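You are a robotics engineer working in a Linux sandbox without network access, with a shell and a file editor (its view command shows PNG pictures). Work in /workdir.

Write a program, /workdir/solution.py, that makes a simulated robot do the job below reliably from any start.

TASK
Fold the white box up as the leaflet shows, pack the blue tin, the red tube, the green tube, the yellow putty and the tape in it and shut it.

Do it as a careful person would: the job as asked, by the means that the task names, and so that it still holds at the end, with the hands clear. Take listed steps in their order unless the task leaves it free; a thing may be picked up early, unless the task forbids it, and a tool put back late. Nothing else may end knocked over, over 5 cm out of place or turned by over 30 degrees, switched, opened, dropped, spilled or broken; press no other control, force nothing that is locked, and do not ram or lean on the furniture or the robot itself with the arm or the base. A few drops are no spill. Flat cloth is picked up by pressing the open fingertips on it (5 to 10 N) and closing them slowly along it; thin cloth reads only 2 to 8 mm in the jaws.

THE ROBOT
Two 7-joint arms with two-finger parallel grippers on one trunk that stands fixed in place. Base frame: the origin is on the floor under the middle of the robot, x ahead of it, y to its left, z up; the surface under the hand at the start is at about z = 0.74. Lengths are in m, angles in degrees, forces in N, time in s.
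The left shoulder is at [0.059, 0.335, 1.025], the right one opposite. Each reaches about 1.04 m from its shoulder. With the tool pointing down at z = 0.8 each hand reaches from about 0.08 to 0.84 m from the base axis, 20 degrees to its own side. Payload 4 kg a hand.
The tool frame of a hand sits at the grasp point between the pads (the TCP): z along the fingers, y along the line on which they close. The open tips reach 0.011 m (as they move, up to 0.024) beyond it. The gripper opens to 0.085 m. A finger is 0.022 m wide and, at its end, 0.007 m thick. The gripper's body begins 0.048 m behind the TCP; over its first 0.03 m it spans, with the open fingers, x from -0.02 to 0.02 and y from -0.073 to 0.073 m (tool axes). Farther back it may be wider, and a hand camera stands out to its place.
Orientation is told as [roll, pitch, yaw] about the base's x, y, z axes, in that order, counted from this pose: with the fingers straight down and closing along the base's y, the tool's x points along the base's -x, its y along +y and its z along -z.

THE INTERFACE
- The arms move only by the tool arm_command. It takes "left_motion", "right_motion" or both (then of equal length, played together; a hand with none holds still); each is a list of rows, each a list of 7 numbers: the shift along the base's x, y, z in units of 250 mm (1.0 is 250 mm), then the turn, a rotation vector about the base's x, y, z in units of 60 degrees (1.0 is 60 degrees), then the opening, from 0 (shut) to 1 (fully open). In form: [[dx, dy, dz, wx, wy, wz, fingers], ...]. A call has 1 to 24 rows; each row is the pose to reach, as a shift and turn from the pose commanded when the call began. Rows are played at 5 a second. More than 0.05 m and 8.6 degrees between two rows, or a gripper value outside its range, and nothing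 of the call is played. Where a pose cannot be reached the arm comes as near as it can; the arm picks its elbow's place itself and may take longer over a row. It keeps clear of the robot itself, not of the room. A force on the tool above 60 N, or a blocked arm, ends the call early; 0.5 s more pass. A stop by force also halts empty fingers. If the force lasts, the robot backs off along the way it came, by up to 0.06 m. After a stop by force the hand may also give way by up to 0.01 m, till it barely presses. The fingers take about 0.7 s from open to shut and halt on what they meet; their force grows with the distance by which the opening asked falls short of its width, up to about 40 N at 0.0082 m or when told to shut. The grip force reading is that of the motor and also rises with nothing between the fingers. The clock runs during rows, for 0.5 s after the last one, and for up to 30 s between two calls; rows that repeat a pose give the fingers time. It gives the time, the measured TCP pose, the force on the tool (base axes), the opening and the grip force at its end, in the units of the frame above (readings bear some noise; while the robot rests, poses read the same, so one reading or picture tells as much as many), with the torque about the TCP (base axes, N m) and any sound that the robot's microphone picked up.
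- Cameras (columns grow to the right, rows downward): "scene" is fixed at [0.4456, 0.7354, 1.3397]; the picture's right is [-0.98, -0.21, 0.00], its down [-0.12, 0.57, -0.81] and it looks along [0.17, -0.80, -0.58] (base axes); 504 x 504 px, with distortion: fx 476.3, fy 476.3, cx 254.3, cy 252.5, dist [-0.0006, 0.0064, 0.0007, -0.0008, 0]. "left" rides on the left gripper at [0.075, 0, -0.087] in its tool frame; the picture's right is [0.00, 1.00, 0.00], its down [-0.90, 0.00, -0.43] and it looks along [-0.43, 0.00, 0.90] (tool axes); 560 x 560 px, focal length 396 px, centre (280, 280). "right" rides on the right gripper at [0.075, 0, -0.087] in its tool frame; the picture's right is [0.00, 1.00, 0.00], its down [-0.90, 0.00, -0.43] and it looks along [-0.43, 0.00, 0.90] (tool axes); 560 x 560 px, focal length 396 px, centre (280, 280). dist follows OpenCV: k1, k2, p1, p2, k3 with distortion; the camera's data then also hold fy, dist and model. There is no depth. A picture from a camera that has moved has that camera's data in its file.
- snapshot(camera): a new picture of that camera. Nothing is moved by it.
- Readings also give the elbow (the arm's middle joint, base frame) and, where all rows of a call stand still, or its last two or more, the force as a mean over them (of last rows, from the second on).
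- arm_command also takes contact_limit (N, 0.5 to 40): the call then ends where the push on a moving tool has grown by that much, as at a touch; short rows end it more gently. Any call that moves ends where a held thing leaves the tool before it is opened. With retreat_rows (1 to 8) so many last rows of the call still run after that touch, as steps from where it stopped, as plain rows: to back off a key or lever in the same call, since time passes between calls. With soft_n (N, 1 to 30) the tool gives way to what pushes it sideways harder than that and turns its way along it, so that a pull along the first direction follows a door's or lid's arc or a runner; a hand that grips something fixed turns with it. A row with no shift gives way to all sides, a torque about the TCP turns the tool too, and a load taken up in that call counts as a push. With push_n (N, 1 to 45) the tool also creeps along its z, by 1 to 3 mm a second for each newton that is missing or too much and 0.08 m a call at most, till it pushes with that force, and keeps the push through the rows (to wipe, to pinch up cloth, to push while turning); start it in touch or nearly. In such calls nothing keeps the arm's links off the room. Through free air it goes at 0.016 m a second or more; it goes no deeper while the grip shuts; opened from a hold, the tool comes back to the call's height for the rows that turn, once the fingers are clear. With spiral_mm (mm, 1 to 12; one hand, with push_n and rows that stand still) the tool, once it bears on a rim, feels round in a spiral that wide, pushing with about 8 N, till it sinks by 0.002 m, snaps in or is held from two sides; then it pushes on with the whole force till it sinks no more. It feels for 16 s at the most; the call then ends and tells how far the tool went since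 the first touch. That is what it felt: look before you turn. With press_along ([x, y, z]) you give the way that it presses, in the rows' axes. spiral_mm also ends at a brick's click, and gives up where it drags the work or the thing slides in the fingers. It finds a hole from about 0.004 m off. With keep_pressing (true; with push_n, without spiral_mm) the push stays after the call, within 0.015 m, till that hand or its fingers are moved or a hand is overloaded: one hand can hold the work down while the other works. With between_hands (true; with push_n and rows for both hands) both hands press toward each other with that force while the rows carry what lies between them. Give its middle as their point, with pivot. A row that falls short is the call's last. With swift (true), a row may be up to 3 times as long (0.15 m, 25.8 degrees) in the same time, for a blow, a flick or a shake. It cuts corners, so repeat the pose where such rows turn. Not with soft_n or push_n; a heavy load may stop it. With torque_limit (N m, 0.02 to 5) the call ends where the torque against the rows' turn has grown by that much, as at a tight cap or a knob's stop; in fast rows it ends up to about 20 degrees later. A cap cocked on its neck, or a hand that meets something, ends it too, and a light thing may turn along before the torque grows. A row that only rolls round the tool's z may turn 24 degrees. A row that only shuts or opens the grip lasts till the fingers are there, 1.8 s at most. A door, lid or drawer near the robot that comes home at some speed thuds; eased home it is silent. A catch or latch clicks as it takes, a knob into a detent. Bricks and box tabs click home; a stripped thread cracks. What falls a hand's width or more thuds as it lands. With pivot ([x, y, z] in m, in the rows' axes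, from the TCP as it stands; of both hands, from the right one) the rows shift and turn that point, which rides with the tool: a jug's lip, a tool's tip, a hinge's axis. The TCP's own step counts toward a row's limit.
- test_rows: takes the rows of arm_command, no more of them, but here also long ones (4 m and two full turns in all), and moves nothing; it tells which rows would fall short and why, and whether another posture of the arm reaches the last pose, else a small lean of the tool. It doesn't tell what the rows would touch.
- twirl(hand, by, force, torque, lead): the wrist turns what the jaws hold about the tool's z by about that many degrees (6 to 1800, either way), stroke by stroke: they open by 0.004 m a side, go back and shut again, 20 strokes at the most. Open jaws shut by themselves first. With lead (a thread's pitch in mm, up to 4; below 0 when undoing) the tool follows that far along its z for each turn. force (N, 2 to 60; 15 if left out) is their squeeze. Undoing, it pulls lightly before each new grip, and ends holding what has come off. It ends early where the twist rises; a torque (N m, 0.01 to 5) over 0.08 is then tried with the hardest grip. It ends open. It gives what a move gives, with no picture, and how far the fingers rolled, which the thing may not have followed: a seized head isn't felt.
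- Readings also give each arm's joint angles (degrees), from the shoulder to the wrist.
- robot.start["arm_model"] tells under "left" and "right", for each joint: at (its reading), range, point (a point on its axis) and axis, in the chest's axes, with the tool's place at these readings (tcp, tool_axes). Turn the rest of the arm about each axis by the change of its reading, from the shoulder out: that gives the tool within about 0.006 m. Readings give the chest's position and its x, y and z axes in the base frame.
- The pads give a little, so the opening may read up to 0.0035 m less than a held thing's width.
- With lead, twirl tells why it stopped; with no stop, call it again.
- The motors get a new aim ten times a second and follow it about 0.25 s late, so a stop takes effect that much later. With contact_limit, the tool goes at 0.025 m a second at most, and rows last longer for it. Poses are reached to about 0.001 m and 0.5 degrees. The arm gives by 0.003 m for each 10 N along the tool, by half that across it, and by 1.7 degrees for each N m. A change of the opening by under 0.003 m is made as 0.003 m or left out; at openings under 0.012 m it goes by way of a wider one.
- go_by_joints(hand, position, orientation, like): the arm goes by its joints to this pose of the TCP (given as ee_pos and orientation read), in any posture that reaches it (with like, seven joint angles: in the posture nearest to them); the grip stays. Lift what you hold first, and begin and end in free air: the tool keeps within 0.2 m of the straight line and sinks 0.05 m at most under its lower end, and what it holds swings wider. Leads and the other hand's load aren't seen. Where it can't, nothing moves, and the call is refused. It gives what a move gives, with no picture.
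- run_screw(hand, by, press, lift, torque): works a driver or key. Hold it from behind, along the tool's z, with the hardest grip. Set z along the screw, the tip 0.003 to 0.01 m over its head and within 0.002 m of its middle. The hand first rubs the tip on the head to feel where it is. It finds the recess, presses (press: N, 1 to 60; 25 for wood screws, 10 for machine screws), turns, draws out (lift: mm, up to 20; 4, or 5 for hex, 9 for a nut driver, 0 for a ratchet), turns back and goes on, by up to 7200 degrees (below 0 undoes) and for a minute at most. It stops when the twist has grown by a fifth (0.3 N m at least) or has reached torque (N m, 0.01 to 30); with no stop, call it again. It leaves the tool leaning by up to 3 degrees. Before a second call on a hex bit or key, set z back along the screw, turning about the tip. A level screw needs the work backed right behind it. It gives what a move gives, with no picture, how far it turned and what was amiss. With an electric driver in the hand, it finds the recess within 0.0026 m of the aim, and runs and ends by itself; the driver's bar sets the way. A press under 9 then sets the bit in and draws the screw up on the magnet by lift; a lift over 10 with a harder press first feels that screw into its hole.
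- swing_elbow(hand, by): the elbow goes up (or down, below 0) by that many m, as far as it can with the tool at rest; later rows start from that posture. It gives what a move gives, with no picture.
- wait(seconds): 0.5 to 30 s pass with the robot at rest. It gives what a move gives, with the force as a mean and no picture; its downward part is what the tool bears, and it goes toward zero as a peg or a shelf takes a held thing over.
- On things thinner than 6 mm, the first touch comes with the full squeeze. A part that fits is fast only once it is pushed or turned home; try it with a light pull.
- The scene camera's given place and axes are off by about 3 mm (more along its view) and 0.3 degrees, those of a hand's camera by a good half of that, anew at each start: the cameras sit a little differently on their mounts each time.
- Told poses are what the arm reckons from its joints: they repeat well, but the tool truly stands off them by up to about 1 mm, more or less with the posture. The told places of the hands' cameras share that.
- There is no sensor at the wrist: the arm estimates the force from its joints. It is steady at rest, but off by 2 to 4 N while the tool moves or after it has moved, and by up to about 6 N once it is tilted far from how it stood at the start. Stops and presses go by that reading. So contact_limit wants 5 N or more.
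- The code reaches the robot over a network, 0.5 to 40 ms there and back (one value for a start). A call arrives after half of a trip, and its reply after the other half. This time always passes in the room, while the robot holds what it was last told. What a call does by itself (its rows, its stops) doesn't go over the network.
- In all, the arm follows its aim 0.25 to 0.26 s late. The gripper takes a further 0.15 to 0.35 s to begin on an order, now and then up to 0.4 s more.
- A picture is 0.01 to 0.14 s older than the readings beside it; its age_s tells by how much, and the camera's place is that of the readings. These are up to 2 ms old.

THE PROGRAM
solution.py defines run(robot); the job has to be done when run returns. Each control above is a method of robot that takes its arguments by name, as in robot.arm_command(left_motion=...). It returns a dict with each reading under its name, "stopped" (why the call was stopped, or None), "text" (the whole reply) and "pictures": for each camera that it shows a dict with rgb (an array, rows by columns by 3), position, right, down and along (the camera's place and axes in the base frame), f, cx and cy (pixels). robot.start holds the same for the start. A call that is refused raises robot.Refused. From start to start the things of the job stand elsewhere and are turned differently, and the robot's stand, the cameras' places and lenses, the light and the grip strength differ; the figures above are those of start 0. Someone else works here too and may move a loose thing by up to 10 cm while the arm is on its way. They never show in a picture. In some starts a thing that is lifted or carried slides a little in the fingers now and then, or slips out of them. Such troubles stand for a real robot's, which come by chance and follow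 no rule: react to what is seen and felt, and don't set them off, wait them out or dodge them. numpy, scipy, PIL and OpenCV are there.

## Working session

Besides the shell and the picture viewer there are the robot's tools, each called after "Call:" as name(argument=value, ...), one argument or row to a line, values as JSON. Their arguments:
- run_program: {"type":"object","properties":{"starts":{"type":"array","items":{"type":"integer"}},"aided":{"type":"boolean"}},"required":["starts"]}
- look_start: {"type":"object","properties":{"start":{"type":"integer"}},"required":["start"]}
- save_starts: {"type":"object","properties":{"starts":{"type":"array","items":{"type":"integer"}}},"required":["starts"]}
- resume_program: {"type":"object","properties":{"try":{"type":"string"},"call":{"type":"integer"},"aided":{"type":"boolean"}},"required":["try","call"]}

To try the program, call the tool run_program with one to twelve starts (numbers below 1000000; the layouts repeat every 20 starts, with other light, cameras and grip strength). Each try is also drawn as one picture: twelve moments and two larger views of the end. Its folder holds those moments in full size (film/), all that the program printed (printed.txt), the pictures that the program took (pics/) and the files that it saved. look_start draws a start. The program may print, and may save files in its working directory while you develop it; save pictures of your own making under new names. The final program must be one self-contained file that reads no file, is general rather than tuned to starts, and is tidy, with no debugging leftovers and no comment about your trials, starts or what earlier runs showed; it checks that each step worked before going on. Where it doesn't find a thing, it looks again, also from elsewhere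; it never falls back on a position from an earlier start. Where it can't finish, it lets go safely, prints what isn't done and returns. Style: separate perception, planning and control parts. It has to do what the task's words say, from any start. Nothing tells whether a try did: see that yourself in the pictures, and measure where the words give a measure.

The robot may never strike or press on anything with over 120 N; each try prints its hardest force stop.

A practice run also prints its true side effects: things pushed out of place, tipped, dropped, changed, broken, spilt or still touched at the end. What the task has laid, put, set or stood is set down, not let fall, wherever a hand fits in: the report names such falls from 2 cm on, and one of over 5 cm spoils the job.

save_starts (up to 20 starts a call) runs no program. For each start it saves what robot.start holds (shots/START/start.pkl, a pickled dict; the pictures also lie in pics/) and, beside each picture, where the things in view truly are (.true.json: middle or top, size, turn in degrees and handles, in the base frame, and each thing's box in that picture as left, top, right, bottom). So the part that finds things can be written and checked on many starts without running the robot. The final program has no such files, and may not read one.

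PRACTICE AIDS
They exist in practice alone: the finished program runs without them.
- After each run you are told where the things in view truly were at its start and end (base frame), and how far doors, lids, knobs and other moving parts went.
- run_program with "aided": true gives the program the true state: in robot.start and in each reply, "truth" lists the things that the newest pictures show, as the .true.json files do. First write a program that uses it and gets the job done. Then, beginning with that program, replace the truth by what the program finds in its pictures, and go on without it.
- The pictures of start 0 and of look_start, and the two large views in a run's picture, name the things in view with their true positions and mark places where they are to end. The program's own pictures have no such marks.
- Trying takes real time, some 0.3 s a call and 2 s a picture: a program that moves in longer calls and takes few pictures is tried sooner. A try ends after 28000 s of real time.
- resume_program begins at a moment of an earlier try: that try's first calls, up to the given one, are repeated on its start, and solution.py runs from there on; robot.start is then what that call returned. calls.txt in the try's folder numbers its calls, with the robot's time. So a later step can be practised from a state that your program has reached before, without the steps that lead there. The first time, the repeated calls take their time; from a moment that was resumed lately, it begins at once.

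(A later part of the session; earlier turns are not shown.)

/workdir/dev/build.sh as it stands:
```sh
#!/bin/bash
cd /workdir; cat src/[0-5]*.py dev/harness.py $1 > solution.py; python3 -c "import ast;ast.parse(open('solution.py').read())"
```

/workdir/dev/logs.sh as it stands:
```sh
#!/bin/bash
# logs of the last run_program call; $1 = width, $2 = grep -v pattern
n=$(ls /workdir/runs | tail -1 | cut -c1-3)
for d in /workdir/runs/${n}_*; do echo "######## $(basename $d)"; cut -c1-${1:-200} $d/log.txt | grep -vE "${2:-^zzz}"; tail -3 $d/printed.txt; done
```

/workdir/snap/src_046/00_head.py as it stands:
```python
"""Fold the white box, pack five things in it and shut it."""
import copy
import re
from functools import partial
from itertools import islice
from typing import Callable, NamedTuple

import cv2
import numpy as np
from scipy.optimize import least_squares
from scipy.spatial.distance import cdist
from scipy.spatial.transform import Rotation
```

```bash
cd /workdir && dev/logs.sh 150 | tail -16
```

```text
    L[-38.6 -73.5 23.9] F[-1 -1 9] w8 R[ 55.5 -19.1 74.6] F[ 1 -2 1] w0 FRONT=90 TOP=58 INNER=122 box 500.3 21.7 180.0/0
    L[-38.7 -73.4 23.9] F[-1 -1 8] w8 R[ 55.4 -69.7 74.2] F[-0 -4 -1] w0 FRONT=90 TOP=58 INNER=122 box 500.3 21.6 180.0/0
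    L[-37.9 -71.2 22.6] F[-1 2 2] w13 R[ 55.4 -69.3 74.3] F[-1 -2 -0] w0 FRONT=90 TOP=51 INNER=118 box 500.4 22.1 180.1/0
    L[-38.4 -71.5 22.3] F[-2 -1 0] w14 R[ 53.6 -69.8 54.4] F[ 3 2 30] w0 FRONT=89 TOP=76 INNER=96 box 501.0 23.0 181.0/2
    L[-37.4 -73.6 21.7] F[-2 -1 3] w8 R[ 54.6 -68.3 54.3] F[ 4 5 30] w0 FRONT=90 TOP=75 INNER=106 box 501.0 22.0 180.0/1
   !! heard: click, click
    L[-38.3 -72.8 21.7] F[-4 -2 1] w13 R[ 53.5 -71.3 52.9] F[ 2 2 26] w0 FRONT=90 TOP=89 INNER=91 box 500.0 22.0 180.0/4
    L[-38.2 -71.9 21.7] F[-3 -1 -1] w13 R[ 55.2 -69.9 57.7] F[-0 -2 1] w0 FRONT=89 TOP=88 INNER=91 box 499.2 21.8 179.6/0
    L[-37.8 -72.7 21.7] F[-4 -3 -1] w13 R[ 55.4 -72 53.7] F[ 2 0 23] w0 FRONT=89 TOP=90 INNER=91 box 499.0 22.0 179.0/3
    L[-38.3 -72.3 22 ] F[-3 -1 -1] w13 R[ 55.9 -70.2 74.4] F[ 1 -2 -0] w0 FRONT=89 TOP=88 INNER=91 box 499.3 21.9 179.5/0
    L[-38.2 -72.3 21.9] F[-3 -1 -1] w13 R[ 54.5 -19 75.1] F[ 0 -2 -3] w0 FRONT=89 TOP=88 INNER=91 box 499.3 21.9 179.5/0
    L[-38.3 -72.4 22 ] F[-2 0 -1] w13 R[ -1.6 160 74.3] F[ 3 -1 0] w0 FRONT=89 TOP=88 INNER=91 box 499.1 21.9 179.4/0
    L[-38.2 -72.4 22.8] F[-1 -1 -1] w25 R[ -1.9 160 74.3] F[ 1 -0 -0] w0 FRONT=89 TOP=88 INNER=91 box 499.1 21.9 179.4/0
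  look true 101 22 179.3/0 err [ 0.4  0.4 -0.3] FRONT=89 TOP=88 INNER=91 NS=89 NFE=90 FS=89 FFE=90 t=768
== shift_tray call 41
  look true 108 84 180.3/0 err [ 0.8  0.1 -0.3]  t=787
```

```bash
cd /workdir && dev/build.sh dev/e0.py
```

```text
(no output)
```

Call:
run_program(
  starts=[101,104,107,110,115,119],
  aided=true,
)

```text
start 101: the program ran to its end; ended at 1104 s after 594 calls; force stops 0; side effects: none; picture: runs/052_start101/film.png
truly, at the start (base frame, m): white box middle [0.513, 0.052, 0.741], turned -168.0 degrees; blue tin middle [0.683, 0.328, 0.749], turned 40.0 degrees; white box inside top [0.513, 0.05, 0.742], turned -168.0 degrees; red tube middle [0.547, 0.371, 0.748], turned -36.0 degrees; green tube middle [0.505, -0.273, 0.748], turned -3.0 degrees; yellow putty middle [0.683, -0.309, 0.748], turned 63.0 degrees; tape middle [0.753, -0.146, 0.749], turned 70.0 degrees; white box inner wall middle [0.481, 0.202, 0.741], turned to -0.0 degrees (shut 90.0, open 0.0); white box wall top middle [0.487, 0.176, 0.741], turned to -0.0 degrees (shut 90.0, open 0.0); white box front wall middle [0.492, 0.15, 0.741], turned to -0.0 degrees (shut 90.0, open 0.0); white box left front ear middle [0.595, 0.173, 0.741], turned to -0.0 degrees (shut 90.0, open 0.0); white box right front ear middle [0.389, 0.13, 0.741], turned to -0.0 degrees (shut 90.0, open 0.0); white box left side middle [0.616, 0.073, 0.741], turned to -0.0 degrees (shut 90.0, open 0.0); white box right side middle [0.409, 0.03, 0.741], turned to -0.0 degrees (shut 90.0, open 0.0); easel cross rail middle [0.408, -0.695, 0.746], turned -90.0 degrees; white box back wall middle [0.533, -0.046, 0.741], turned to -0.0 degrees (shut 90.0, open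 0.0)
truly, at the end (base frame, m): white box inside top [0.462, 0.086, 0.742], turned -179.0 degrees; white box lid middle [0.462, 0.082, 0.789], turned to 92.9 degrees (shut 90.0, open 0.0); white box wall top middle [0.461, 0.161, 0.79], turned to 85.4 degrees (shut 90.0, open 0.0); white box lid flap middle [0.461, 0.154, 0.769], turned to 86.8 degrees (shut 90.0, open 0.0); white box inner wall middle [0.461, 0.158, 0.766], turned to 93.7 degrees (shut 90.0, open 0.0); white box right lid wing middle [0.384, 0.083, 0.77], turned to 88.8 degrees (shut 90.0, open 0.0); white box left lid wing middle [0.54, 0.086, 0.771], turned to 87.8 degrees (shut 90.0, open 0.0); white box front wall middle [0.461, 0.164, 0.766], turned to 89.4 degrees (shut 90.0, open 0.0); white box right side middle [0.38, 0.086, 0.766], turned to 89.2 degrees (shut 90.0, open 0.0); white box left front ear middle [0.513, 0.162, 0.766], turned to 89.6 degrees (shut 90.0, open 0.0); white box left side middle [0.543, 0.089, 0.766], turned to 89.4 degrees (shut 90.0, open 0.0); white box back wall middle [0.463, 0.011, 0.766], turned to 87.5 degrees (shut 90.0, open 0.0); white box left back ear middle [0.518, 0.016, 0.766], turned to 89.4 degrees (shut 90.0, open 0.0); easel upright middle [0.527, -0.415, 0.748], turned -90.0 degrees
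truly, parts that move: white box inner wall turns from 90 (shut) to 0 (open) degrees: -0 at the start, -0 to 122.9 on the way, 93.7 at the end; white box wall top turns from 90 (shut) to 0 (open) degrees: -0 at the start, -3.4 to 89.4 on the way, 85.4 at the end; white box front wall turns from 90 (shut) to 0 (open) degrees: -0 at the start, -1.9 to 90.9 on the way, 89.4 at the end; white box left front ear turns from 90 (shut) to 0 (open) degrees: -0 at the start, -13.9 to 139.6 on the way, 89.6 at the end; white box right front ear turns from 90 (shut) to 0 (open) degrees: -0 at the start, -14.1 to 143.8 on the way, 89.6 at the end; white box left side turns from 90 (shut) to 0 (open) degrees: -0 at the start, -0 to 142.6 on the way, 89.4 at the end; white box right side turns from 90 (shut) to 0 (open) degrees: -0 at the start, -0 to 142.5 on the way, 89.2 at the end; white box back wall turns from 90 (shut) to 0 (open) degrees: -0 at the start, -1.7 to 90.5 on the way, 87.5 at the end

start 104: the program ran to its end; ended at 1276 s after 712 calls; force stops 0; side effects: none; picture: runs/052_start104/film.png
truly, at the start (base frame, m): white box middle [0.531, 0.071, 0.741], turned 169.0 degrees; blue tin middle [0.753, 0.139, 0.749], turned -157.0 degrees; white box inside top [0.531, 0.07, 0.742], turned 169.0 degrees; red tube middle [0.448, 0.313, 0.748], turned 6.0 degrees; green tube middle [0.562, -0.258, 0.748], turned -32.0 degrees; yellow putty middle [0.765, 0.005, 0.748], turned -6.0 degrees; tape middle [0.663, -0.24, 0.749], turned -50.0 degrees; white box lid flap middle [0.475, -0.21, 0.741], turned to -0.0 degrees (shut 90.0, open 0.0); white box lid middle [0.493, -0.12, 0.741], turned to -0.0 degrees (shut 90.0, open 0.0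); white box left lid wing middle [0.587, -0.142, 0.741], turned to 0.0 degrees (shut 90.0, open 0.0); white box right front ear middle [0.448, 0.192, 0.741], turned to -0.0 degrees (shut 90.0, open 0.0); white box inner wall middle [0.561, 0.222, 0.741], turned to -0.0 degrees (shut 90.0, open 0.0); white box wall top middle [0.556, 0.196, 0.741], turned to -0.0 degrees (shut 90.0, open 0.0); white box front wall middle [0.551, 0.169, 0.741], turned to -0.0 degrees (shut 90.0, open 0.0); white box right lid wing middle [0.398, -0.105, 0.741], turned to 0.0 degrees (shut 90.0, open 0.0); white box back wall middle [0.512, -0.027, 0.741], turned to -0.0 degrees (shut 90.0, open 0.0)
truly, at the end (base frame, m): white box inside top [0.461, 0.088, 0.742], turned -178.0 degrees; white box lid middle [0.461, 0.083, 0.791], turned to 91.6 degrees (shut 90.0, open 0.0); white box wall top middle [0.459, 0.162, 0.79], turned to 85.5 degrees (shut 90.0, open 0.0); white box lid flap middle [0.459, 0.155, 0.772], turned to 88.0 degrees (shut 90.0, open 0.0); white box right lid wing middle [0.383, 0.084, 0.772], turned to 89.3 degrees (shut 90.0, open 0.0); white box inner wall middle [0.459, 0.159, 0.766], turned to 93.7 degrees (shut 90.0, open 0.0); white box left lid wing middle [0.539, 0.089, 0.772], turned to 87.7 degrees (shut 90.0, open 0.0); white box front wall middle [0.459, 0.165, 0.766], turned to 89.4 degrees (shut 90.0, open 0.0); white box right side middle [0.379, 0.087, 0.766], turned to 89.1 degrees (shut 90.0, open 0.0); white box left side middle [0.542, 0.091, 0.766], turned to 89.1 degrees (shut 90.0, open 0.0); white box back wall middle [0.463, 0.013, 0.766], turned to 87.5 degrees (shut 90.0, open 0.0); white box left back ear middle [0.518, 0.018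, 0.766], turned to 89.4 degrees (shut 90.0, open 0.0); easel upright middle [0.527, -0.415, 0.748], turned -90.0 degrees
truly, parts that move: white box lid flap turns from 90 (shut) to 0 (open) degrees: -0 at the start, -0 to 109.7 on the way, 88 at the end; white box lid turns from 90 (shut) to 0 (open) degrees: -0 at the start, -0.9 to 91.6 on the way, 91.6 at the end; white box left lid wing turns from 90 (shut) to 0 (open) degrees: 0 at the start, 0 to 143.8 on the way, 87.7 at the end; white box right front ear turns from 90 (shut) to 0 (open) degrees: -0 at the start, -18.2 to 142.8 on the way, 89.6 at the end; white box inner wall turns from 90 (shut) to 0 (open) degrees: -0 at the start, -0 to 123.5 on the way, 93.7 at the end; white box wall top turns from 90 (shut) to 0 (open) degrees: -0 at the start, -3.5 to 87.8 on the way, 85.5 at the end; white box front wall turns from 90 (shut) to 0 (open) degrees: -0 at the start, -2 to 90.7 on the way, 89.4 at the end; white box right lid wing turns from 90 (shut) to 0 (open) degrees: 0 at the start, 0 to 149.4 on the way, 89.3 at the end

start 107: the program ran to its end; ended at 1141 s after 635 calls; force stops 0; side effects: none; picture: runs/052_start107/film.png
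truly, at the start (base frame, m): white box middle [0.566, 0.066, 0.741], turned 174.0 degrees; blue tin middle [0.626, 0.359, 0.749], turned -180.0 degrees; white box inside top [0.566, 0.065, 0.742], turned 174.0 degrees; red tube middle [0.496, 0.27, 0.748], turned 5.0 degrees; green tube middle [0.512, -0.267, 0.748], turned -4.0 degrees; yellow putty middle [0.511, -0.348, 0.748], turned 46.0 degrees; tape middle [0.772, -0.142, 0.749], turned 73.0 degrees; white box lid middle [0.544, -0.128, 0.741], turned to 0.0 degrees (shut 90.0, open 0.0); white box lid flap middle [0.533, -0.219, 0.741], turned to 0.0 degrees (shut 90.0, open 0.0); white box right lid wing middle [0.448, -0.12, 0.741], turned to 0.0 degrees (shut 90.0, open 0.0); white box left lid wing middle [0.639, -0.142, 0.741], turned to 0.0 degrees (shut 90.0, open 0.0); white box right front ear middle [0.473, 0.179, 0.741], turned to -0.0 degrees (shut 90.0, open 0.0); white box back wall middle [0.554, -0.033, 0.741], turned to -0.0 degrees (shut 90.0, open 0.0); white box front wall middle [0.577, 0.166, 0.741], turned to -0.0 degrees (shut 90.0, open 0.0); white box wall top middle [0.58, 0.192, 0.741], turned to -0.0 degrees (shut 90.0, open 0.0); white box inner wall middle [0.583, 0.219, 0.741], turned to -0.0 degrees (shut 90.0, open 0.0)
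truly, at the end (base frame, m): white box middle [0.511, 0.087, 0.741], turned -179.0 degrees; white box inside top [0.511, 0.085, 0.742], turned -179.0 degrees; white box lid middle [0.511, 0.08, 0.79], turned to 92.2 degrees (shut 90.0, open 0.0); white box wall top middle [0.51, 0.16, 0.79], turned to 82.1 degrees (shut 90.0, open 0.0); white box lid flap middle [0.51, 0.152, 0.771], turned to 87.4 degrees (shut 90.0, open 0.0); white box inner wall middle [0.51, 0.156, 0.767], turned to 97.0 degrees (shut 90.0, open 0.0); white box right lid wing middle [0.433, 0.082, 0.771], turned to 88.1 degrees (shut 90.0, open 0.0); white box left lid wing middle [0.589, 0.085, 0.771], turned to 87.8 degrees (shut 90.0, open 0.0); white box front wall middle [0.51, 0.162, 0.766], turned to 89.5 degrees (shut 90.0, open 0.0); white box right side middle [0.429, 0.085, 0.766], turned to 89.1 degrees (shut 90.0, open 0.0); white box left side middle [0.592, 0.088, 0.766], turned to 89.3 degrees (shut 90.0, open 0.0); white box back wall middle [0.512, 0.01, 0.766], turned to 87.4 degrees (shut 90.0, open 0.0); white box left back ear middle [0.567, 0.014, 0.766], turned to 89.4 degrees (shut 90.0, open 0.0); frame thumb nut middle [0.598, 0.43, 0.746], turned -90.0 degrees
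truly, parts that move: white box lid turns from 90 (shut) to 0 (open) degrees: 0 at the start, -0.7 to 92.2 on the way, 92.2 at the end; white box lid flap turns from 90 (shut) to 0 (open) degrees: 0 at the start, 0 to 108.8 on the way, 87.4 at the end; white box right lid wing turns from 90 (shut) to 0 (open) degrees: 0 at the start, 0 to 147.7 on the way, 88.1 at the end; white box left lid wing turns from 90 (shut) to 0 (open) degrees: 0 at the start, 0 to 143.3 on the way, 87.8 at the end; white box right front ear turns from 90 (shut) to 0 (open) degrees: -0 at the start, -12.7 to 144.9 on the way, 89.6 at the end; white box back wall turns from 90 (shut) to 0 (open) degrees: -0 at the start, -1.9 to 90.5 on the way, 87.4 at the end; white box front wall turns from 90 (shut) to 0 (open) degrees: -0 at the start, -1.8 to 91.1 on the way, 89.5 at the end; white box wall top turns from 90 (shut) to 0 (open) degrees: -0 at the start, -3.1 to 85.2 on the way, 82.1 at the end

start 110: the program ran to its end; ended at 1163 s after 637 calls; force stops 0; side effects: none; picture: runs/052_start110/film.png
truly, at the start (base frame, m): white box middle [0.415, 0.078, 0.741], turned 145.0 degrees; blue tin middle [0.456, 0.4, 0.749], turned -79.0 degrees; white box inside top [0.414, 0.077, 0.742], turned 145.0 degrees; red tube middle [0.348, 0.34, 0.748], turned -34.0 degrees; green tube middle [0.409, -0.335, 0.748], turned 5.0 degrees; yellow putty middle [0.593, -0.205, 0.748], turned 117.0 degrees; tape middle [0.616, -0.332, 0.749], turned 129.0 degrees; white box inner wall middle [0.505, 0.203, 0.741], turned to -0.0 degrees (shut 90.0, open 0.0); white box wall top middle [0.489, 0.182, 0.741], turned to -0.0 degrees (shut 90.0, open 0.0); white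 box right front ear middle [0.389, 0.222, 0.741], turned to -0.0 degrees (shut 90.0, open 0.0); white box front wall middle [0.473, 0.16, 0.741], turned to -0.0 degrees (shut 90.0, open 0.0); white box left lid wing middle [0.378, -0.139, 0.741], turned to 0.0 degrees (shut 90.0, open 0.0); white box right side middle [0.329, 0.139, 0.741], turned to 0.0 degrees (shut 90.0, open 0.0); white box left front ear middle [0.56, 0.1, 0.741], turned to -0.0 degrees (shut 90.0, open 0.0); frame thumb nut middle [0.448, 0.48, 0.746], turned -90.0 degrees; frame thumb nut middle [0.502, 0.48, 0.746], turned -90.0 degrees
truly, at the end (base frame, m): white box inside top [0.38, 0.085, 0.742], turned -179.0 degrees; white box lid middle [0.38, 0.08, 0.789], turned to 93.2 degrees (shut 90.0, open 0.0); white box wall top middle [0.38, 0.159, 0.79], turned to 83.0 degrees (shut 90.0, open 0.0); white box lid flap middle [0.38, 0.152, 0.768], turned to 86.6 degrees (shut 90.0, open 0.0); white box inner wall middle [0.38, 0.156, 0.767], turned to 96.1 degrees (shut 90.0, open 0.0); white box right lid wing middle [0.303, 0.082, 0.77], turned to 88.2 degrees (shut 90.0, open 0.0); white box front wall middle [0.38, 0.162, 0.766], turned to 89.5 degrees (shut 90.0, open 0.0); white box left lid wing middle [0.458, 0.084, 0.77], turned to 87.8 degrees (shut 90.0, open 0.0); white box left front ear middle [0.432, 0.16, 0.766], turned to 89.6 degrees (shut 90.0, open 0.0); white box right side middle [0.299, 0.085, 0.766], turned to 89.3 degrees (shut 90.0, open 0.0); white box left side middle [0.462, 0.087, 0.766], turned to 89.3 degrees (shut 90.0, open 0.0); white box back wall middle [0.381, 0.009, 0.766], turned to 87.5 degrees (shut 90.0, open 0.0); white box left back ear middle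 [0.436, 0.014, 0.766], turned to 89.4 degrees (shut 90.0, open 0.0); box leaflet middle [0.711, 0.079, 0.873], turned -101.0 degrees
truly, parts that move: white box inner wall turns from 90 (shut) to 0 (open) degrees: -0 at the start, -0 to 123.6 on the way, 96.1 at the end; white box wall top turns from 90 (shut) to 0 (open) degrees: -0 at the start, -3 to 85.1 on the way, 83 at the end; white box right front ear turns from 90 (shut) to 0 (open) degrees: -0 at the start, -17.8 to 143.7 on the way, 89.6 at the end; white box front wall turns from 90 (shut) to 0 (open) degrees: -0 at the start, -1.7 to 90.9 on the way, 89.5 at the end; white box left lid wing turns from 90 (shut) to 0 (open) degrees: 0 at the start, 0 to 144.9 on the way, 87.8 at the end; white box right side turns from 90 (shut) to 0 (open) degrees: 0 at the start, 0 to 143.6 on the way, 89.3 at the end; white box left front ear turns from 90 (shut) to 0 (open) degrees: -0 at the start, -19.8 to 140.4 on the way, 89.6 at the end; white box left back ear turns from 90 (shut) to 0 (open) degrees: 0 at the start, -19.7 to 149.8 on the way, 89.4 at the end

start 115: the program ran to its end; ended at 832 s after 448 calls; force stops 0; side effects: none; picture: runs/052_start115/film.png
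truly, at the start (base frame, m): white box middle [0.675, 0.008, 0.741], turned 143.0 degrees; blue tin middle [0.672, 0.226, 0.749], turned 132.0 degrees; white box inside top [0.674, 0.007, 0.742], turned 143.0 degrees; red tube middle [0.556, 0.215, 0.748], turned -19.0 degrees; green tube middle [0.544, -0.317, 0.748], turned 8.0 degrees; yellow putty middle [0.646, -0.398, 0.748], turned -97.0 degrees; tape middle [0.739, -0.224, 0.749], turned -85.0 degrees; white box lid flap middle [0.502, -0.22, 0.741], turned to 0.0 degrees (shut 90.0, open 0.0); white box left lid wing middle [0.632, -0.208, 0.741], turned to 0.0 degrees (shut 90.0, open 0.0); easel upright middle [0.577, -0.565, 0.748], turned -90.0 degrees; white box lid middle [0.557, -0.148, 0.741], turned to 0.0 degrees (shut 90.0, open 0.0); easel upright middle [0.577, -0.617, 0.748], turned -90.0 degrees; white box right side middle [0.591, 0.072, 0.741], turned to -0.0 degrees (shut 90.0, open 0.0); white box right back ear middle [0.531, -0.007, 0.741], turned to 0.0 degrees (shut 90.0, open 0.0); white box left back ear middle [0.699, -0.134, 0.741], turned to 0.0 degrees (shut 90.0, open 0.0); white box right front ear middle [0.652, 0.153, 0.741], turned to -0.0 degrees (shut 90.0, open 0.0)
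truly, at the end (base frame, m): white box middle [0.582, 0.037, 0.741], turned 170.0 degrees; blue tin middle [0.673, 0.256, 0.749], turned 180.0 degrees; white box inside top [0.582, 0.036, 0.742], turned 170.0 degrees; red tube middle [0.675, -0.296, 0.748], turned -1.0 degrees; green tube middle [0.544, -0.357, 0.748], turned 0.0 degrees; yellow putty middle [0.646, -0.398, 0.748], turned -97.0 degrees; tape middle [0.739, -0.224, 0.749], turned -85.0 degrees; white box inner wall middle [0.596, 0.12, 0.795], turned to 72.7 degrees (shut 90.0, open 0.0); white box right side middle [0.5, 0.051, 0.766], turned to 85.7 degrees (shut 90.0, open 0.0); white box right back ear middle [0.513, -0.028, 0.767], turned to 82.2 degrees (shut 90.0, open 0.0); white box wall top middle [0.6, 0.142, 0.782], turned to 32.5 degrees (shut 90.0, open 0.0); white box right front ear middle [0.542, 0.121, 0.767], turned to 84.5 degrees (shut 90.0, open 0.0); white box left back ear middle [0.625, -0.048, 0.767], turned to 81.2 degrees (shut 90.0, open 0.0); white box left side middle [0.664, 0.023, 0.766], turned to 85.8 degrees (shut 90.0, open 0.0); white box left front ear middle [0.648, 0.103, 0.767], turned to 84.4 degrees (shut 90.0, open 0.0); white box front wall middle [0.597, 0.127, 0.76], turned to 51.8 degrees (shut 90.0, open 0.0)
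truly, parts that move: white box lid flap turns from 90 (shut) to 0 (open) degrees: 0 at the start, 0 to 54.1 on the way, 17.7 at the end; white box left lid wing turns from 90 (shut) to 0 (open) degrees: 0 at the start, 0 to 52.3 on the way, 22.6 at the end; white box lid turns from 90 (shut) to 0 (open) degrees: 0 at the start, -0.9 to 2.9 on the way, -0.1 at the end; white box right side turns from 90 (shut) to 0 (open) degrees: -0 at the start, -0 to 142.7 on the way, 85.7 at the end; white box right back ear turns from 90 (shut) to 0 (open) degrees: 0 at the start, -14.4 to 140.8 on the way, 82.2 at the end; white box left back ear turns from 90 (shut) to 0 (open) degrees: 0 at the start, -14.7 to 139.7 on the way, 81.2 at the end; white box right front ear turns from 90 (shut) to 0 (open) degrees: -0 at the start, -14.4 to 142.7 on the way, 84.5 at the end; white box right lid wing turns from 90 (shut) to 0 (open) degrees: 0 at the start, 0 to 62.8 on the way, 33.5 at the end

start 119: the program ran to its end; ended at 1124 s after 598 calls; force stops 0; side effects: none; picture: runs/052_start119/film.png
truly, at the start (base frame, m): white box middle [0.426, -0.009, 0.741], turned -152.0 degrees; blue tin middle [0.615, 0.348, 0.749], turned -59.0 degrees; white box inside top [0.427, -0.01, 0.742], turned -152.0 degrees; red tube middle [0.418, 0.253, 0.748], turned -15.0 degrees; green tube middle [0.417, -0.396, 0.748], turned -28.0 degrees; yellow putty middle [0.607, -0.405, 0.748], turned 179.0 degrees; tape middle [0.67, -0.261, 0.749], turned -63.0 degrees; white box right lid wing middle [0.436, -0.229, 0.741], turned to 0.0 degrees (shut 90.0, open 0.0); white box lid flap middle [0.562, -0.261, 0.741], turned to 0.0 degrees (shut 90.0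, open 0.0); white box lid middle [0.519, -0.181, 0.741], turned to 0.0 degrees (shut 90.0, open 0.0); white box left front ear middle [0.471, 0.131, 0.741], turned to -0.0 degrees (shut 90.0, open 0.0); white box wall top middle [0.366, 0.103, 0.741], turned to -0.0 degrees (shut 90.0, open 0.0); white box right back ear middle [0.381, -0.146, 0.741], turned to 0.0 degrees (shut 90.0, open 0.0); white box inner wall middle [0.354, 0.127, 0.741], turned to -0.0 degrees (shut 90.0, open 0.0); white box front wall middle [0.379, 0.079, 0.741], turned to -0.0 degrees (shut 90.0, open 0.0); white box back wall middle [0.474, -0.097, 0.741], turned to -0.0 degrees (shut 90.0, open 0.0)
truly, at the end (base frame, m): white box middle [0.407, 0.088, 0.741], turned -179.0 degrees; white box inside top [0.407, 0.086, 0.742], turned -179.0 degrees; white box lid middle [0.407, 0.082, 0.791], turned to 91.1 degrees (shut 90.0, open 0.0); white box wall top middle [0.406, 0.161, 0.79], turned to 83.5 degrees (shut 90.0, open 0.0); white box lid flap middle [0.406, 0.154, 0.772], turned to 88.6 degrees (shut 90.0, open 0.0); white box right lid wing middle [0.329, 0.084, 0.772], turned to 88.3 degrees (shut 90.0, open 0.0); white box inner wall middle [0.406, 0.157, 0.767], turned to 95.6 degrees (shut 90.0, open 0.0); white box left lid wing middle [0.485, 0.086, 0.772], turned to 87.7 degrees (shut 90.0, open 0.0); white box front wall middle [0.406, 0.163, 0.766], turned to 89.4 degrees (shut 90.0, open 0.0); white box left front ear middle [0.459, 0.161, 0.766], turned to 89.6 degrees (shut 90.0, open 0.0); white box right side middle [0.325, 0.087, 0.766], turned to 89.0 degrees (shut 90.0, open 0.0); white box left side middle [0.489, 0.089, 0.766], turned to 89.1 degrees (shut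 90.0, open 0.0); white box back wall middle [0.408, 0.011, 0.766], turned to 88.0 degrees (shut 90.0, open 0.0); white box left back ear middle [0.463, 0.015, 0.766], turned to 89.5 degrees (shut 90.0, open 0.0); box leaflet middle [0.731, 0.074, 0.873], turned -92.0 degrees; frame thumb nut middle [0.498, 0.43, 0.746], turned -90.0 degrees
truly, parts that move: white box right lid wing turns from 90 (shut) to 0 (open) degrees: 0 at the start, 0 to 148 on the way, 88.3 at the end; white box lid flap turns from 90 (shut) to 0 (open) degrees: 0 at the start, 0 to 107.7 on the way, 88.6 at the end; white box lid turns from 90 (shut) to 0 (open) degrees: 0 at the start, -0.8 to 91.1 on the way, 91.1 at the end; white box left front ear turns from 90 (shut) to 0 (open) degrees: -0 at the start, -12.9 to 141.7 on the way, 89.6 at the end; white box wall top turns from 90 (shut) to 0 (open) degrees: -0 at the start, -3.1 to 86.4 on the way, 83.5 at the end; white box right back ear turns from 90 (shut) to 0 (open) degrees: 0 at the start, -17.5 to 149.6 on the way, 89.4 at the end; white box inner wall turns from 90 (shut) to 0 (open) degrees: -0 at the start, -0 to 123 on the way, 95.6 at the end; white box front wall turns from 90 (shut) to 0 (open) degrees: -0 at the start, -1.8 to 90.7 on the way, 89.4 at the end
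```

```bash
cd /workdir && python3 dev/sum.py
```

```text
######## 052_start101
survey flip 1.0 box [512.6  51.7 191.8] err [ 0.6 -0.   0.1] edge 349.4 [l_wing 28] c gR c (93,29,180.0/0) (93,29,180.1/0) [l_far_side 91] . [l_flap 117] . [l_inner_wall 142] . .
[sides 185] . [ears 228] . NS=81 NFE=85 NBE=84 FS=82 FFE=82 FBE=83 [roll_front 281] !left . [tuck_front 312] CLICK+CLICK . FRONT=89 TOP=88 INNER=91 NS=89 NFE=90 FS=89 FFE=90 [shift_tray 353] (108,85,180.2/0)
[back 366] . e[0.9 2.7 -0.3] BACK~62(35) NBE=92 FBE=90 [lid_flaps 419] . BACK~32 FLAP=54 NW=89 FW=86
[blue 455] c bL c [red 472] c rL c [green 489] c gR c [yellow 507] c yR c [tape 525] c tR[0, 7] c c tR c
[check_packing 560] . [shut_lid 567] (113,88,180.9/0) BACK~88 LID=93 FLAP=87
  The box is folded, packed and shut.
 [end 594 real 604 cpu 40]
######## 052_start104
survey flip 1.0 box [531.5  71.2 168.7] err [ 0.6 -0.1 -0.1] edge 348.9 [l_wing 46] c gR c (94,35,180.0/0) (95,35,180.0/0) [l_far_side 110] . [l_flap 136] . . [l_inner_wall 179] .
[sides 204] . . [ears 266] . NS=82 NFE=85 NBE=84 FS=80 FFE=83 FBE=82 [roll_front 319] !left . [tuck_front 350] CLICK+CLICK . FRONT=89 TOP=88 INNER=92 NS=89 NFE=90 FS=89 FFE=90 [shift_tray 391] (106,85,180.2/0)
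[back 404] . e[1.4 2.8 -0.5] BACK~61(35) NBE=90 FBE=91 [lid_flaps 458] . BACK~31 FLAP=55 NW=89 FW=86
[blue 494] c bL[0, -7] !left
  TROUBLE in pack : stopped in row 5 (left hand): the held thing left the tool call 505 {'left': ([707.1, 171.9, 32.1, 180. , -0.2, 6.9, 38. ]), 'right': ([ 459.8, -469.7, 169.2, -179.9, 0.1, 0.2, 85. ])}
 .
[blue 518] cx2 c bL !left
  TROUBLE in pack : stopped in row 3 (left hand): the held thing left the tool call 538 {'left': ([704.6, 173.1, 31.6, 179.4, -0. , -0.1, 38. ]), 'right': ([ 458.7, -470. , 169.9, -180.1, -0. , -0.1, 85. ])}
 .
[blue 551] c bL c [red 567] c rL !left
  TROUBLE in pack : stopped in row 1 (left hand): the held thing left the tool call 579 {'left': ([464. , 314.1, 34.6, 186. , 0.1, 0.1, 9. ]), 'right': ([ 458.7, -470.1, 169.7, -180.2, 0.1, -0.2, 85. ])}
 . [red 592] c rL c [green 608] c gR c [yellow 626] c yL[18, 0] c c yL c [tape 660] c tR c
[check_packing 678] . [shut_lid 685] (112,89,181.4/0) BACK~88 LID=92 FLAP=88
  The box is folded, packed and shut.
 [end 712 real 677 cpu 64]
######## 052_start107
survey flip 1.0 box [565.6  66.1 173.5] err [ 0.2 -1.2  0.1] edge 398.8 [l_wing 28] c rL c c gR c c yR c (93,33,180.0/0) (94,33,180.0/0) [l_far_side 126] . [l_flap 152] . . [l_inner_wall 196] .
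[sides 222] . [ears 265] . NS=80 NFE=86 NBE=83 FS=81 FFE=83 FBE=82 [roll_front 318] !left . [tuck_front 349] CLICK+CLICK . FRONT=89 TOP=85 INNER=94 NS=89 NFE=90 FS=89 FFE=90 [shift_tray 390] (107,85,179.9/0)
[back 403] . BACK~62(35) NBE=91 FBE=90 [lid_flaps 458] . BACK~32 FLAP=54 NW=88 FW=86
[blue 494] c bL c [red 510] c rL c [green 527] c gR c [yellow 545] c yR cx2 [tape 567] c tR[0, 7] c c tR c
[check_packing 601] . [shut_lid 608] (112,87,180.9/0) BACK~87 LID=92 FLAP=87
  The box is folded, packed and shut.
 [end 635 real 616 cpu 42]
######## 052_start110
survey flip 1.0 box [415.2  78.2 144.6] err [-0.5 -0.3  0.1] edge 249.0 [l_wing 29] c gR c (102,17,179.7/0) (91,17,179.8/0) (92,17,179.9/0) [l_far_side 109] . [l_flap 134] . [l_inner_wall 159] . .
[sides 202]
  !! the right forearm leant on something, up to 13 N
 . [ears 243] . NS=82 NFE=85 NBE=83 FS=82 FFE=83 FBE=82 [roll_front 294] . e[-3. 0.7 0.9] [tuck_front 323] CLICK+CLICK . FRONT=89 TOP=85 INNER=94 NS=89 NFE=90 FS=89 FFE=90 [shift_tray 363] (128,84,180.1/0)
[back 376] . e[0.3 3. -0.2] BACK~62(35) NBE=91 FBE=89 [lid_flaps 430] . BACK~32 FLAP=56 NW=88 FW=86
[blue 466] c bL c [red 482] c rL c [green 499] c gR !left
  TROUBLE in pack : stopped in row 9 (right hand): the held thing left the tool call 511 {'left': ([359.4, 469.4, 170.4, 180.3, 0. , -0.2, 85. ]), 'right': ([ 544.3, -353.7, 34. , -179.8, 0.3, 0.1, 9. ])}
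 . [green 524] cx3 c gR c [yellow 554] cx2 yR cx2 [tape 579] c c tR c
[check_packing 603] . [shut_lid 610] (131,86,180.5/0) BACK=88 LID=93 FLAP=87
  The box is folded, packed and shut.
 [end 637 real 615 cpu 43]
######## 052_start115
survey flip 1.0 box [674.9   8.2 142.9] err [ 0.4 -1.2 -0.3] edge 399.4 [l_wing 29] c bL c c rR[-9, -7] c c gR c . . [l_far_side 129] . [l_flap 154] . . [l_inner_wall 198] .
[sides 223] . [ears 266] . NS=82 NFE=84 NBE=83 FS=81 FFE=84 FBE=82 [roll_front 319] !left . [tuck_front 350]
  !! right hand out of reach, approached as far as the arm can: row 2 (row 2: the arm would meet the other arm; short by 0.019 m and 4.0 degrees)
  TROUBLE in tuck_front : a pose is out of reach call 370 {'left': ([541.6, 85.1, 20.4, 181. , 22. , 0.4, 7. ]), 'right': ([ 447.7, 64.1, 73.3, -178.9, -18. , 7.8, 0. ])}
  ~~ hand gap 6 at row 4/5 {'right': ([ 447.7, 64.1, 260. , -178.9, -18. , 7.8, 12. ])}
  !! right hand out of reach, approached as far as the arm can: row 3 (row 3: the arm would meet the other arm; short by 0.023 m and 0.0 degrees)
  SHORT {'FRONT': 50, 'TOP': 24, 'INNER': 67, 'NS': 90, 'FS': 83, 'NFE': 83, 'FFE': 83}
 . TOP=31(24) [tuck_front 384]
  !! right hand out of reach, approached as far as the arm can: row 2 (row 2: the arm would meet the other arm; short by 0.01 m and 2.0 degrees)
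  TROUBLE in tuck_front : a pose is out of reach call 402 {'left': ([601.6, 89.6, 20.4, 167.9, 21.5, -4.6, 7. ]), 'right': ([ 499.7, 47.7, 75.3, -192.3, -11.7, 2.5, 0. ])}
  ~~ hand gap 9 at row 2/5 {'left': ([601.6, 89.6, 53.1, 167.9, 19.3, -3.6, 19.7])}
  ~~ hand gap 8 at row 1/5 {'left': ([601.6, 89.6, 149. , 167.9, 13.5, -1. , 19.7])}
 THUD
  ~~ hand gap 2 at row 1/5 {'right': ([ 499.7, 47.7, 149.2, -192.3, -11.7, 2.5, 12. ])}
  SHORT {'FRONT': 50, 'TOP': 24, 'INNER': 67, 'FS': 83, 'NFE': 83, 'FFE': 83}
 . TOP=31(24) INNER=73(67) [tuck_front 415]
  !! right hand out of reach, approached as far as the arm can: row 1 (row 1: the arm would meet the other arm; short by 0.028 m and 7.0 degrees)
  TROUBLE in tuck_front : a pose is out of reach call 435 {'left': ([612.5, 101.7, 20.4, 171.6, 21.8, -3.2, 7. ]), 'right': ([ 511.6, 63.2, 75.5, -188.3, -13.7, 2. , 0. ])}
  ~~ hand gap 2 at row 4/5 {'left': ([612.5, 101.7, 75. , 171.6, 18.1, -1.7, 19.7])}
  ~~ hand gap 3 at row 2/5 {'right': ([ 511.6, 63.2, 186.2, -188.3, -13.7, 2. , 12. ])}
  SHORT {'FRONT': 50, 'TOP': 24, 'INNER': 67, 'FS': 83, 'NFE': 83, 'FFE': 83}
 . TOP=32(24) INNER=73(67)
  Stopped: a pose is out of reach. Not done: tuck the front wall in, move the tray, fold the back wall, fold the wings and the flap, pack the blue tin, pack the red tube, pack the green tube, pack the yellow putty, pack the tape, see that all is packed, shut the
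 [end 448 real 436 cpu 31]
######## 052_start119
survey flip 1.0 box [426.4  -8.5 208.1] err [ 0.6 -1.3 -0.1] edge 298.8 [l_wing 29] c rL c (96,17,179.6/0) (96,17,179.7/0) [l_far_side 91] . [l_flap 117] . . [l_inner_wall 160] .
[sides 185] . . [ears 246] . NS=82 NFE=85 NBE=82 FS=81 FFE=84 FBE=83 [roll_front 299] !left . [tuck_front 330] CLICK+CLICK . FRONT=89 TOP=86 INNER=93 NS=89 NFE=90 FS=89 FFE=90 [shift_tray 370] (106,85,180.1/0)
[back 383] . BACK~61(35) NBE=89 FBE=90 [lid_flaps 437] . BACK~32 FLAP=54 NW=88 FW=85
[blue 473] c bL c [red 490] c rL c [green 507] c gR c [yellow 525] c yR c z11 err -0.0 -2.6 4x2 [tape 547] c tR c
[check_packing 564] . [shut_lid 571] (108,88,180.8/0) BACK~88 LID=91 FLAP=89
  The box is folded, packed and shut.
 [end 598 real 610 cpu 41]
```

```bash
cd /workdir; ls; wc -l src/*.py; ls runs 2>/dev/null | tail -20
```

```text
dev
log.txt
pics
runs
shots
snap
solution.py
src
start0
tmp
   15 src/00_head.py
  232 src/10_geometry.py
  322 src/20_perception.py
  371 src/30_planning.py
  164 src/40_control.py
  531 src/50_job.py
 1635 total
046_start0
046_start14
046_start2
047_start18
047_start2
047_start5
047_start8
048_start2
049_start16
049_start18
049_start5
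049_start8
050_start18
051_start18
052_start101
052_start104
052_start107
052_start110
052_start115
052_start119
```

```bash
cd /workdir; cat src/00_head.py src/10_geometry.py
```

```text
"""Fold the white box, pack five things in it and shut it."""
import copy
import re
from contextlib import suppress
from functools import partial
from itertools import islice
from typing import Callable, NamedTuple

import cv2
import numpy as np
from scipy.optimize import least_squares
from scipy.spatial.distance import cdist
from scipy.spatial.transform import Rotation


# ======================================================================================
# Geometry.  Lengths are in mm and angles in degrees; z is the height over the table.
# ======================================================================================

TABLE_Z = 740.0
CARD = 1.5
HANDS = ('left', 'right')
UP = np.array([0.0, 0.0, 1.0])
FULL_OPENING = 85.0
TIP_REACH = 24.0
WRIST_BACK = 333.5
SIDE = {'left': 1, 'right': -1}
AWAY = {'left': 180.0, 'right': -180.0}
OTHER = {'left': 'right', 'right': 'left'}


def unit(vector):
    vector = np.asarray(vector, float)
    return vector / np.linalg.norm(vector)


def turn(axis, angle):
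    return cv2.Rodrigues(unit(axis) * np.radians(angle))[0]


def heading(angle):
    return np.array([np.cos(np.radians(angle)), np.sin(np.radians(angle))])


def wrapped(angle, period=360.0):
    return (angle + period / 2) % period - period / 2


class Pose(NamedTuple):
    """A hand: the place of its shut fingertips, its yaw, the way its body leans, its opening."""
    x: float
    y: float
    z: float
    yaw: float = 0.0
    lean_x: float = 0.0
    lean_y: float = 0.0
    opening: float = 0.0

    @property
    def tip(self):
        return np.array(self[:3])

    @property
    def axes(self):
        lean = Rotation.from_rotvec([-self.lean_y, self.lean_x, 0.0], degrees=True).as_matrix()
        return lean @ turn(UP, self.yaw) @ np.diag([-1.0, 1.0, -1.0])

    def at(self, tip):
        return Pose(*tip, *self[3:])

    def shifted(self, shift):
        return self.at(self.tip + shift)

    def raised(self, z):
        return self._replace(z=z)

    def opened(self, opening):
        return self._replace(opening=opening)


def tip_setback(opening):
    """How far the fingertips draw back as the jaws open."""
    return 56.9 - np.sqrt(57.15 ** 2 - (opening / 2 - 5.7) ** 2)


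def finger_points(pose):
    """Points on the edges of both fingers, measured from the pose's tip."""
    section = [(0.0, s) for s in range(0, 40, 2)] + [(4.5, 0.0)] + [(11.5, s) for s in range(6, 40, 2)]
    local = [(x, side * (pose.opening / 2 + y), -s - tip_setback(pose.opening))
             for y, s in section for x in (-11.0, 11.0) for side in (-1, 1)]
    return np.array(local) @ pose.axes.T


def hand_points(pose):
    """Points on the outside of the hand above its fingers, in the room."""
    wide = pose.opening / 2
    section = [(14, 33 + 0.9 * wide, 52), (20, 49 + 0.55 * wide, 75), (20, 63 + 0.2 * wide, 100), (35, 35, 80)]
    local = [(x * a, y * b, -s) for x, y, s in section for a in (-1, 1) for b in (-1, 1)]
    local += [(x, y, -98) for x in (-65, 60, 97) for y in (-25, 0, 25)]
    return np.array(local) @ pose.axes.T + pose.tip


class Panel(NamedTuple):
    """A stiff piece of the blank, in the flat blank's own frame (u across, v toward the lid)."""
    parent: str
    hinge: tuple
    outward: tuple
    outline: list


def _strip(v0, v1, half0, half1=None):
    half1 = half1 or half0
    return [(-half0, v0), (half0, v0), (half1, v1), (-half1, v1)]


def _panels():
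    panels = {
        'base': Panel('', (0, 0), (0, 0), _strip(-75.7, 75.8, 81.2)),
        'front wall': Panel('base', (0, -75.7), (0, -1), _strip(-75.7, -124.1, 82.0)),
        'wall top': Panel('front wall', (0, -124.1), (0, -1), _strip(-124.1, -130.0, 80.0)),
        'inner wall': Panel('wall top', (0, -130.0), (0, -1), _strip(-130.0, -178.0, 78.5, 76.0)),
        'back wall': Panel('base', (0, 75.8), (0, 1), _strip(75.8, 124.3, 82.0)),
        'lid': Panel('back wall', (0, 124.3), (0, 1), _strip(124.3, 266.6, 77.1)),
        'flap': Panel('lid', (0, 266.6), (0, 1), _strip(266.6, 307.0, 71.0, 61.0)),
    }
    for name, s in (('near', 1), ('far', -1)):
        def sided(points):
            return [(s * u, v) for u, v in points]
        panels[name + ' side'] = Panel('base', (s * 81.2, 0), (s, 0), sided(
            [(81.2, -72.7), (130, -72.7), (130, 72.7), (81.2, 72.7)]))
        panels[name + ' front ear'] = Panel(name + ' side', (s * 106, -72.7), (0, -1), sided(
            [(83.5, -72.7), (128, -72.7), (128, -113.7), (118, -132.7), (83.5, -132.7)]))
        panels[name + ' back ear'] = Panel(name + ' side', (s * 106, 72.7), (0, 1), sided(
            [(83.5, 72.7), (128, 72.7), (128, 108), (118, 127), (83.5, 127)]))
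        panels[name + ' wing'] = Panel('lid', (s * 77.1, 195), (s, 0), sided(
            [(77.1, 130), (89, 134), (102, 146), (112, 161), (118, 174), (118, 244), (77.1, 259.5)]))
    return panels


PANELS = _panels()


class Box:
    """Where the box lies and how far each of its creases is folded."""

    def __init__(self, x, y, yaw, folds=None):
        self.x, self.y, self.yaw = x, y, yaw
        self.folds = {name: 0.0 for name in PANELS if name != 'base'} | (folds or {})
        self._frames = {'base': (turn(UP, yaw), np.array([x, y, CARD / 2]))}

    def folded(self, folds):
        return Box(self.x, self.y, self.yaw, self.folds | folds)

    def frame(self, name='base'):
        """Rotation and shift that take a panel's flat (u, v, 0) to its place in the room."""
        if name not in self._frames:
            panel = PANELS[name]
            rotation, shift = self.frame(panel.parent)
            hinge = np.array([*panel.hinge, 0.0])
            fold = turn([panel.outward[1], -panel.outward[0], 0.0], self.folds[name])
            self._frames[name] = rotation @ fold, shift + rotation @ (hinge - fold @ hinge)
        return self._frames[name]

    def point(self, u, v, name='base'):
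        rotation, shift = self.frame(name)
        return rotation @ [u, v, 0.0] + shift

    def outline(self, name):
        rotation, shift = self.frame(name)
        return np.array(PANELS[name].outline) @ rotation[:, :2].T + shift

    def footprint(self, names=PANELS):
        return [self.outline(name)[:, :2] for name in names]

    def way(self, u, v):
        return turn(UP, self.yaw) @ [u, v, 0.0]

    def local(self, point):
        return turn(UP, -self.yaw) @ (np.asarray(point) - [self.x, self.y, 0.0])

    def pose(self, u, v, z, yaw=0.0, lean=(0.0, 0.0), opening=0.0):
        """A hand's pose in the box's frame; at yaw 0 the jaws close along v."""
        x, y, _ = self.point(u, v)
        return Pose(x, y, z, yaw + wrapped(self.yaw - 180), *self.way(*lean)[:2], opening)


def _block(length, width, height):
    return np.array([(x * (length / 2 - a), y * (width / 2 - b), height / 2 + z * (height / 2 - c))
                     for x in (-1, 1) for y in (-1, 1) for z in (-1, 1) for a, b, c in 2.0 - 2.0 * np.eye(3)])


def _ring(diameter, height):
    return np.array([(*heading(angle) * diameter / 2, z) for angle in range(0, 360, 15) for z in (0, height)])


def _tube_colours():
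    """The cap and the upper half of the band of a tube that lies with its cap toward +x."""
    sections = [(43.5, 5.5, 11, 5.5, 360), (17, 10.5, 9.8, 8, 181), (-1, 11, 8.4, 8, 181)]
    return np.array([(x, wide * cos, z + high * sin)
                     for x, wide, z, high, arc in sections for cos, sin in map(heading, range(0, arc, 30))])


class Kind(NamedTuple):
    """A thing to pack: its size, its coloured part, and that colour's offset from the table's."""
    length: float
    width: float
    height: float
    shape: np.ndarray
    yellow: tuple
    red: tuple


THINGS = {
    'blue tin': Kind(74, 50, 18, _block(74, 50, 18), (-3.0, -0.33), (-1.0, -0.05)),
    'red tube': Kind(88, 28, 22, _tube_colours(), (0.1, 3.0), (0.55, 3.0)),
    'green tube': Kind(88, 28, 22, _tube_colours(), (-0.1, 1.0), (-2.0, -0.24)),
    'yellow putty': Kind(44, 32, 17, _block(44, 32, 17), (0.42, 3.0), (-0.05, 0.17)),
    'tape': Kind(46, 46, 18, _ring(46, 18), (-0.45, 0.03), (0.19, 0.75)),
}


class Thing(NamedTuple):
    """Where a thing lies; z is the height of what it rests on."""
    name: str
    x: float
    y: float
    yaw: float
    z: float = 0.0

    @property
    def kind(self):
        return THINGS[self.name]

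    def placed(self, points):
        return points @ turn(UP, self.yaw).T + [self.x, self.y, self.z]

    def underside(self, margin=0.0):
        """Points all over the thing's underside."""
        spots = np.mgrid[-1:1:7j, -1:1:5j, 0:0:1j].reshape(3, -1).T
        if self.name == 'tape':
            spots /= np.maximum(np.linalg.norm(spots, axis=1, keepdims=True), 1)
        return self.placed(spots * (np.array([self.kind.length, self.kind.width, 0]) / 2 + margin))

    def footprint(self):
        return cv2.convexHull(self.underside()[:, :2].astype(np.float32))[:, 0]
```

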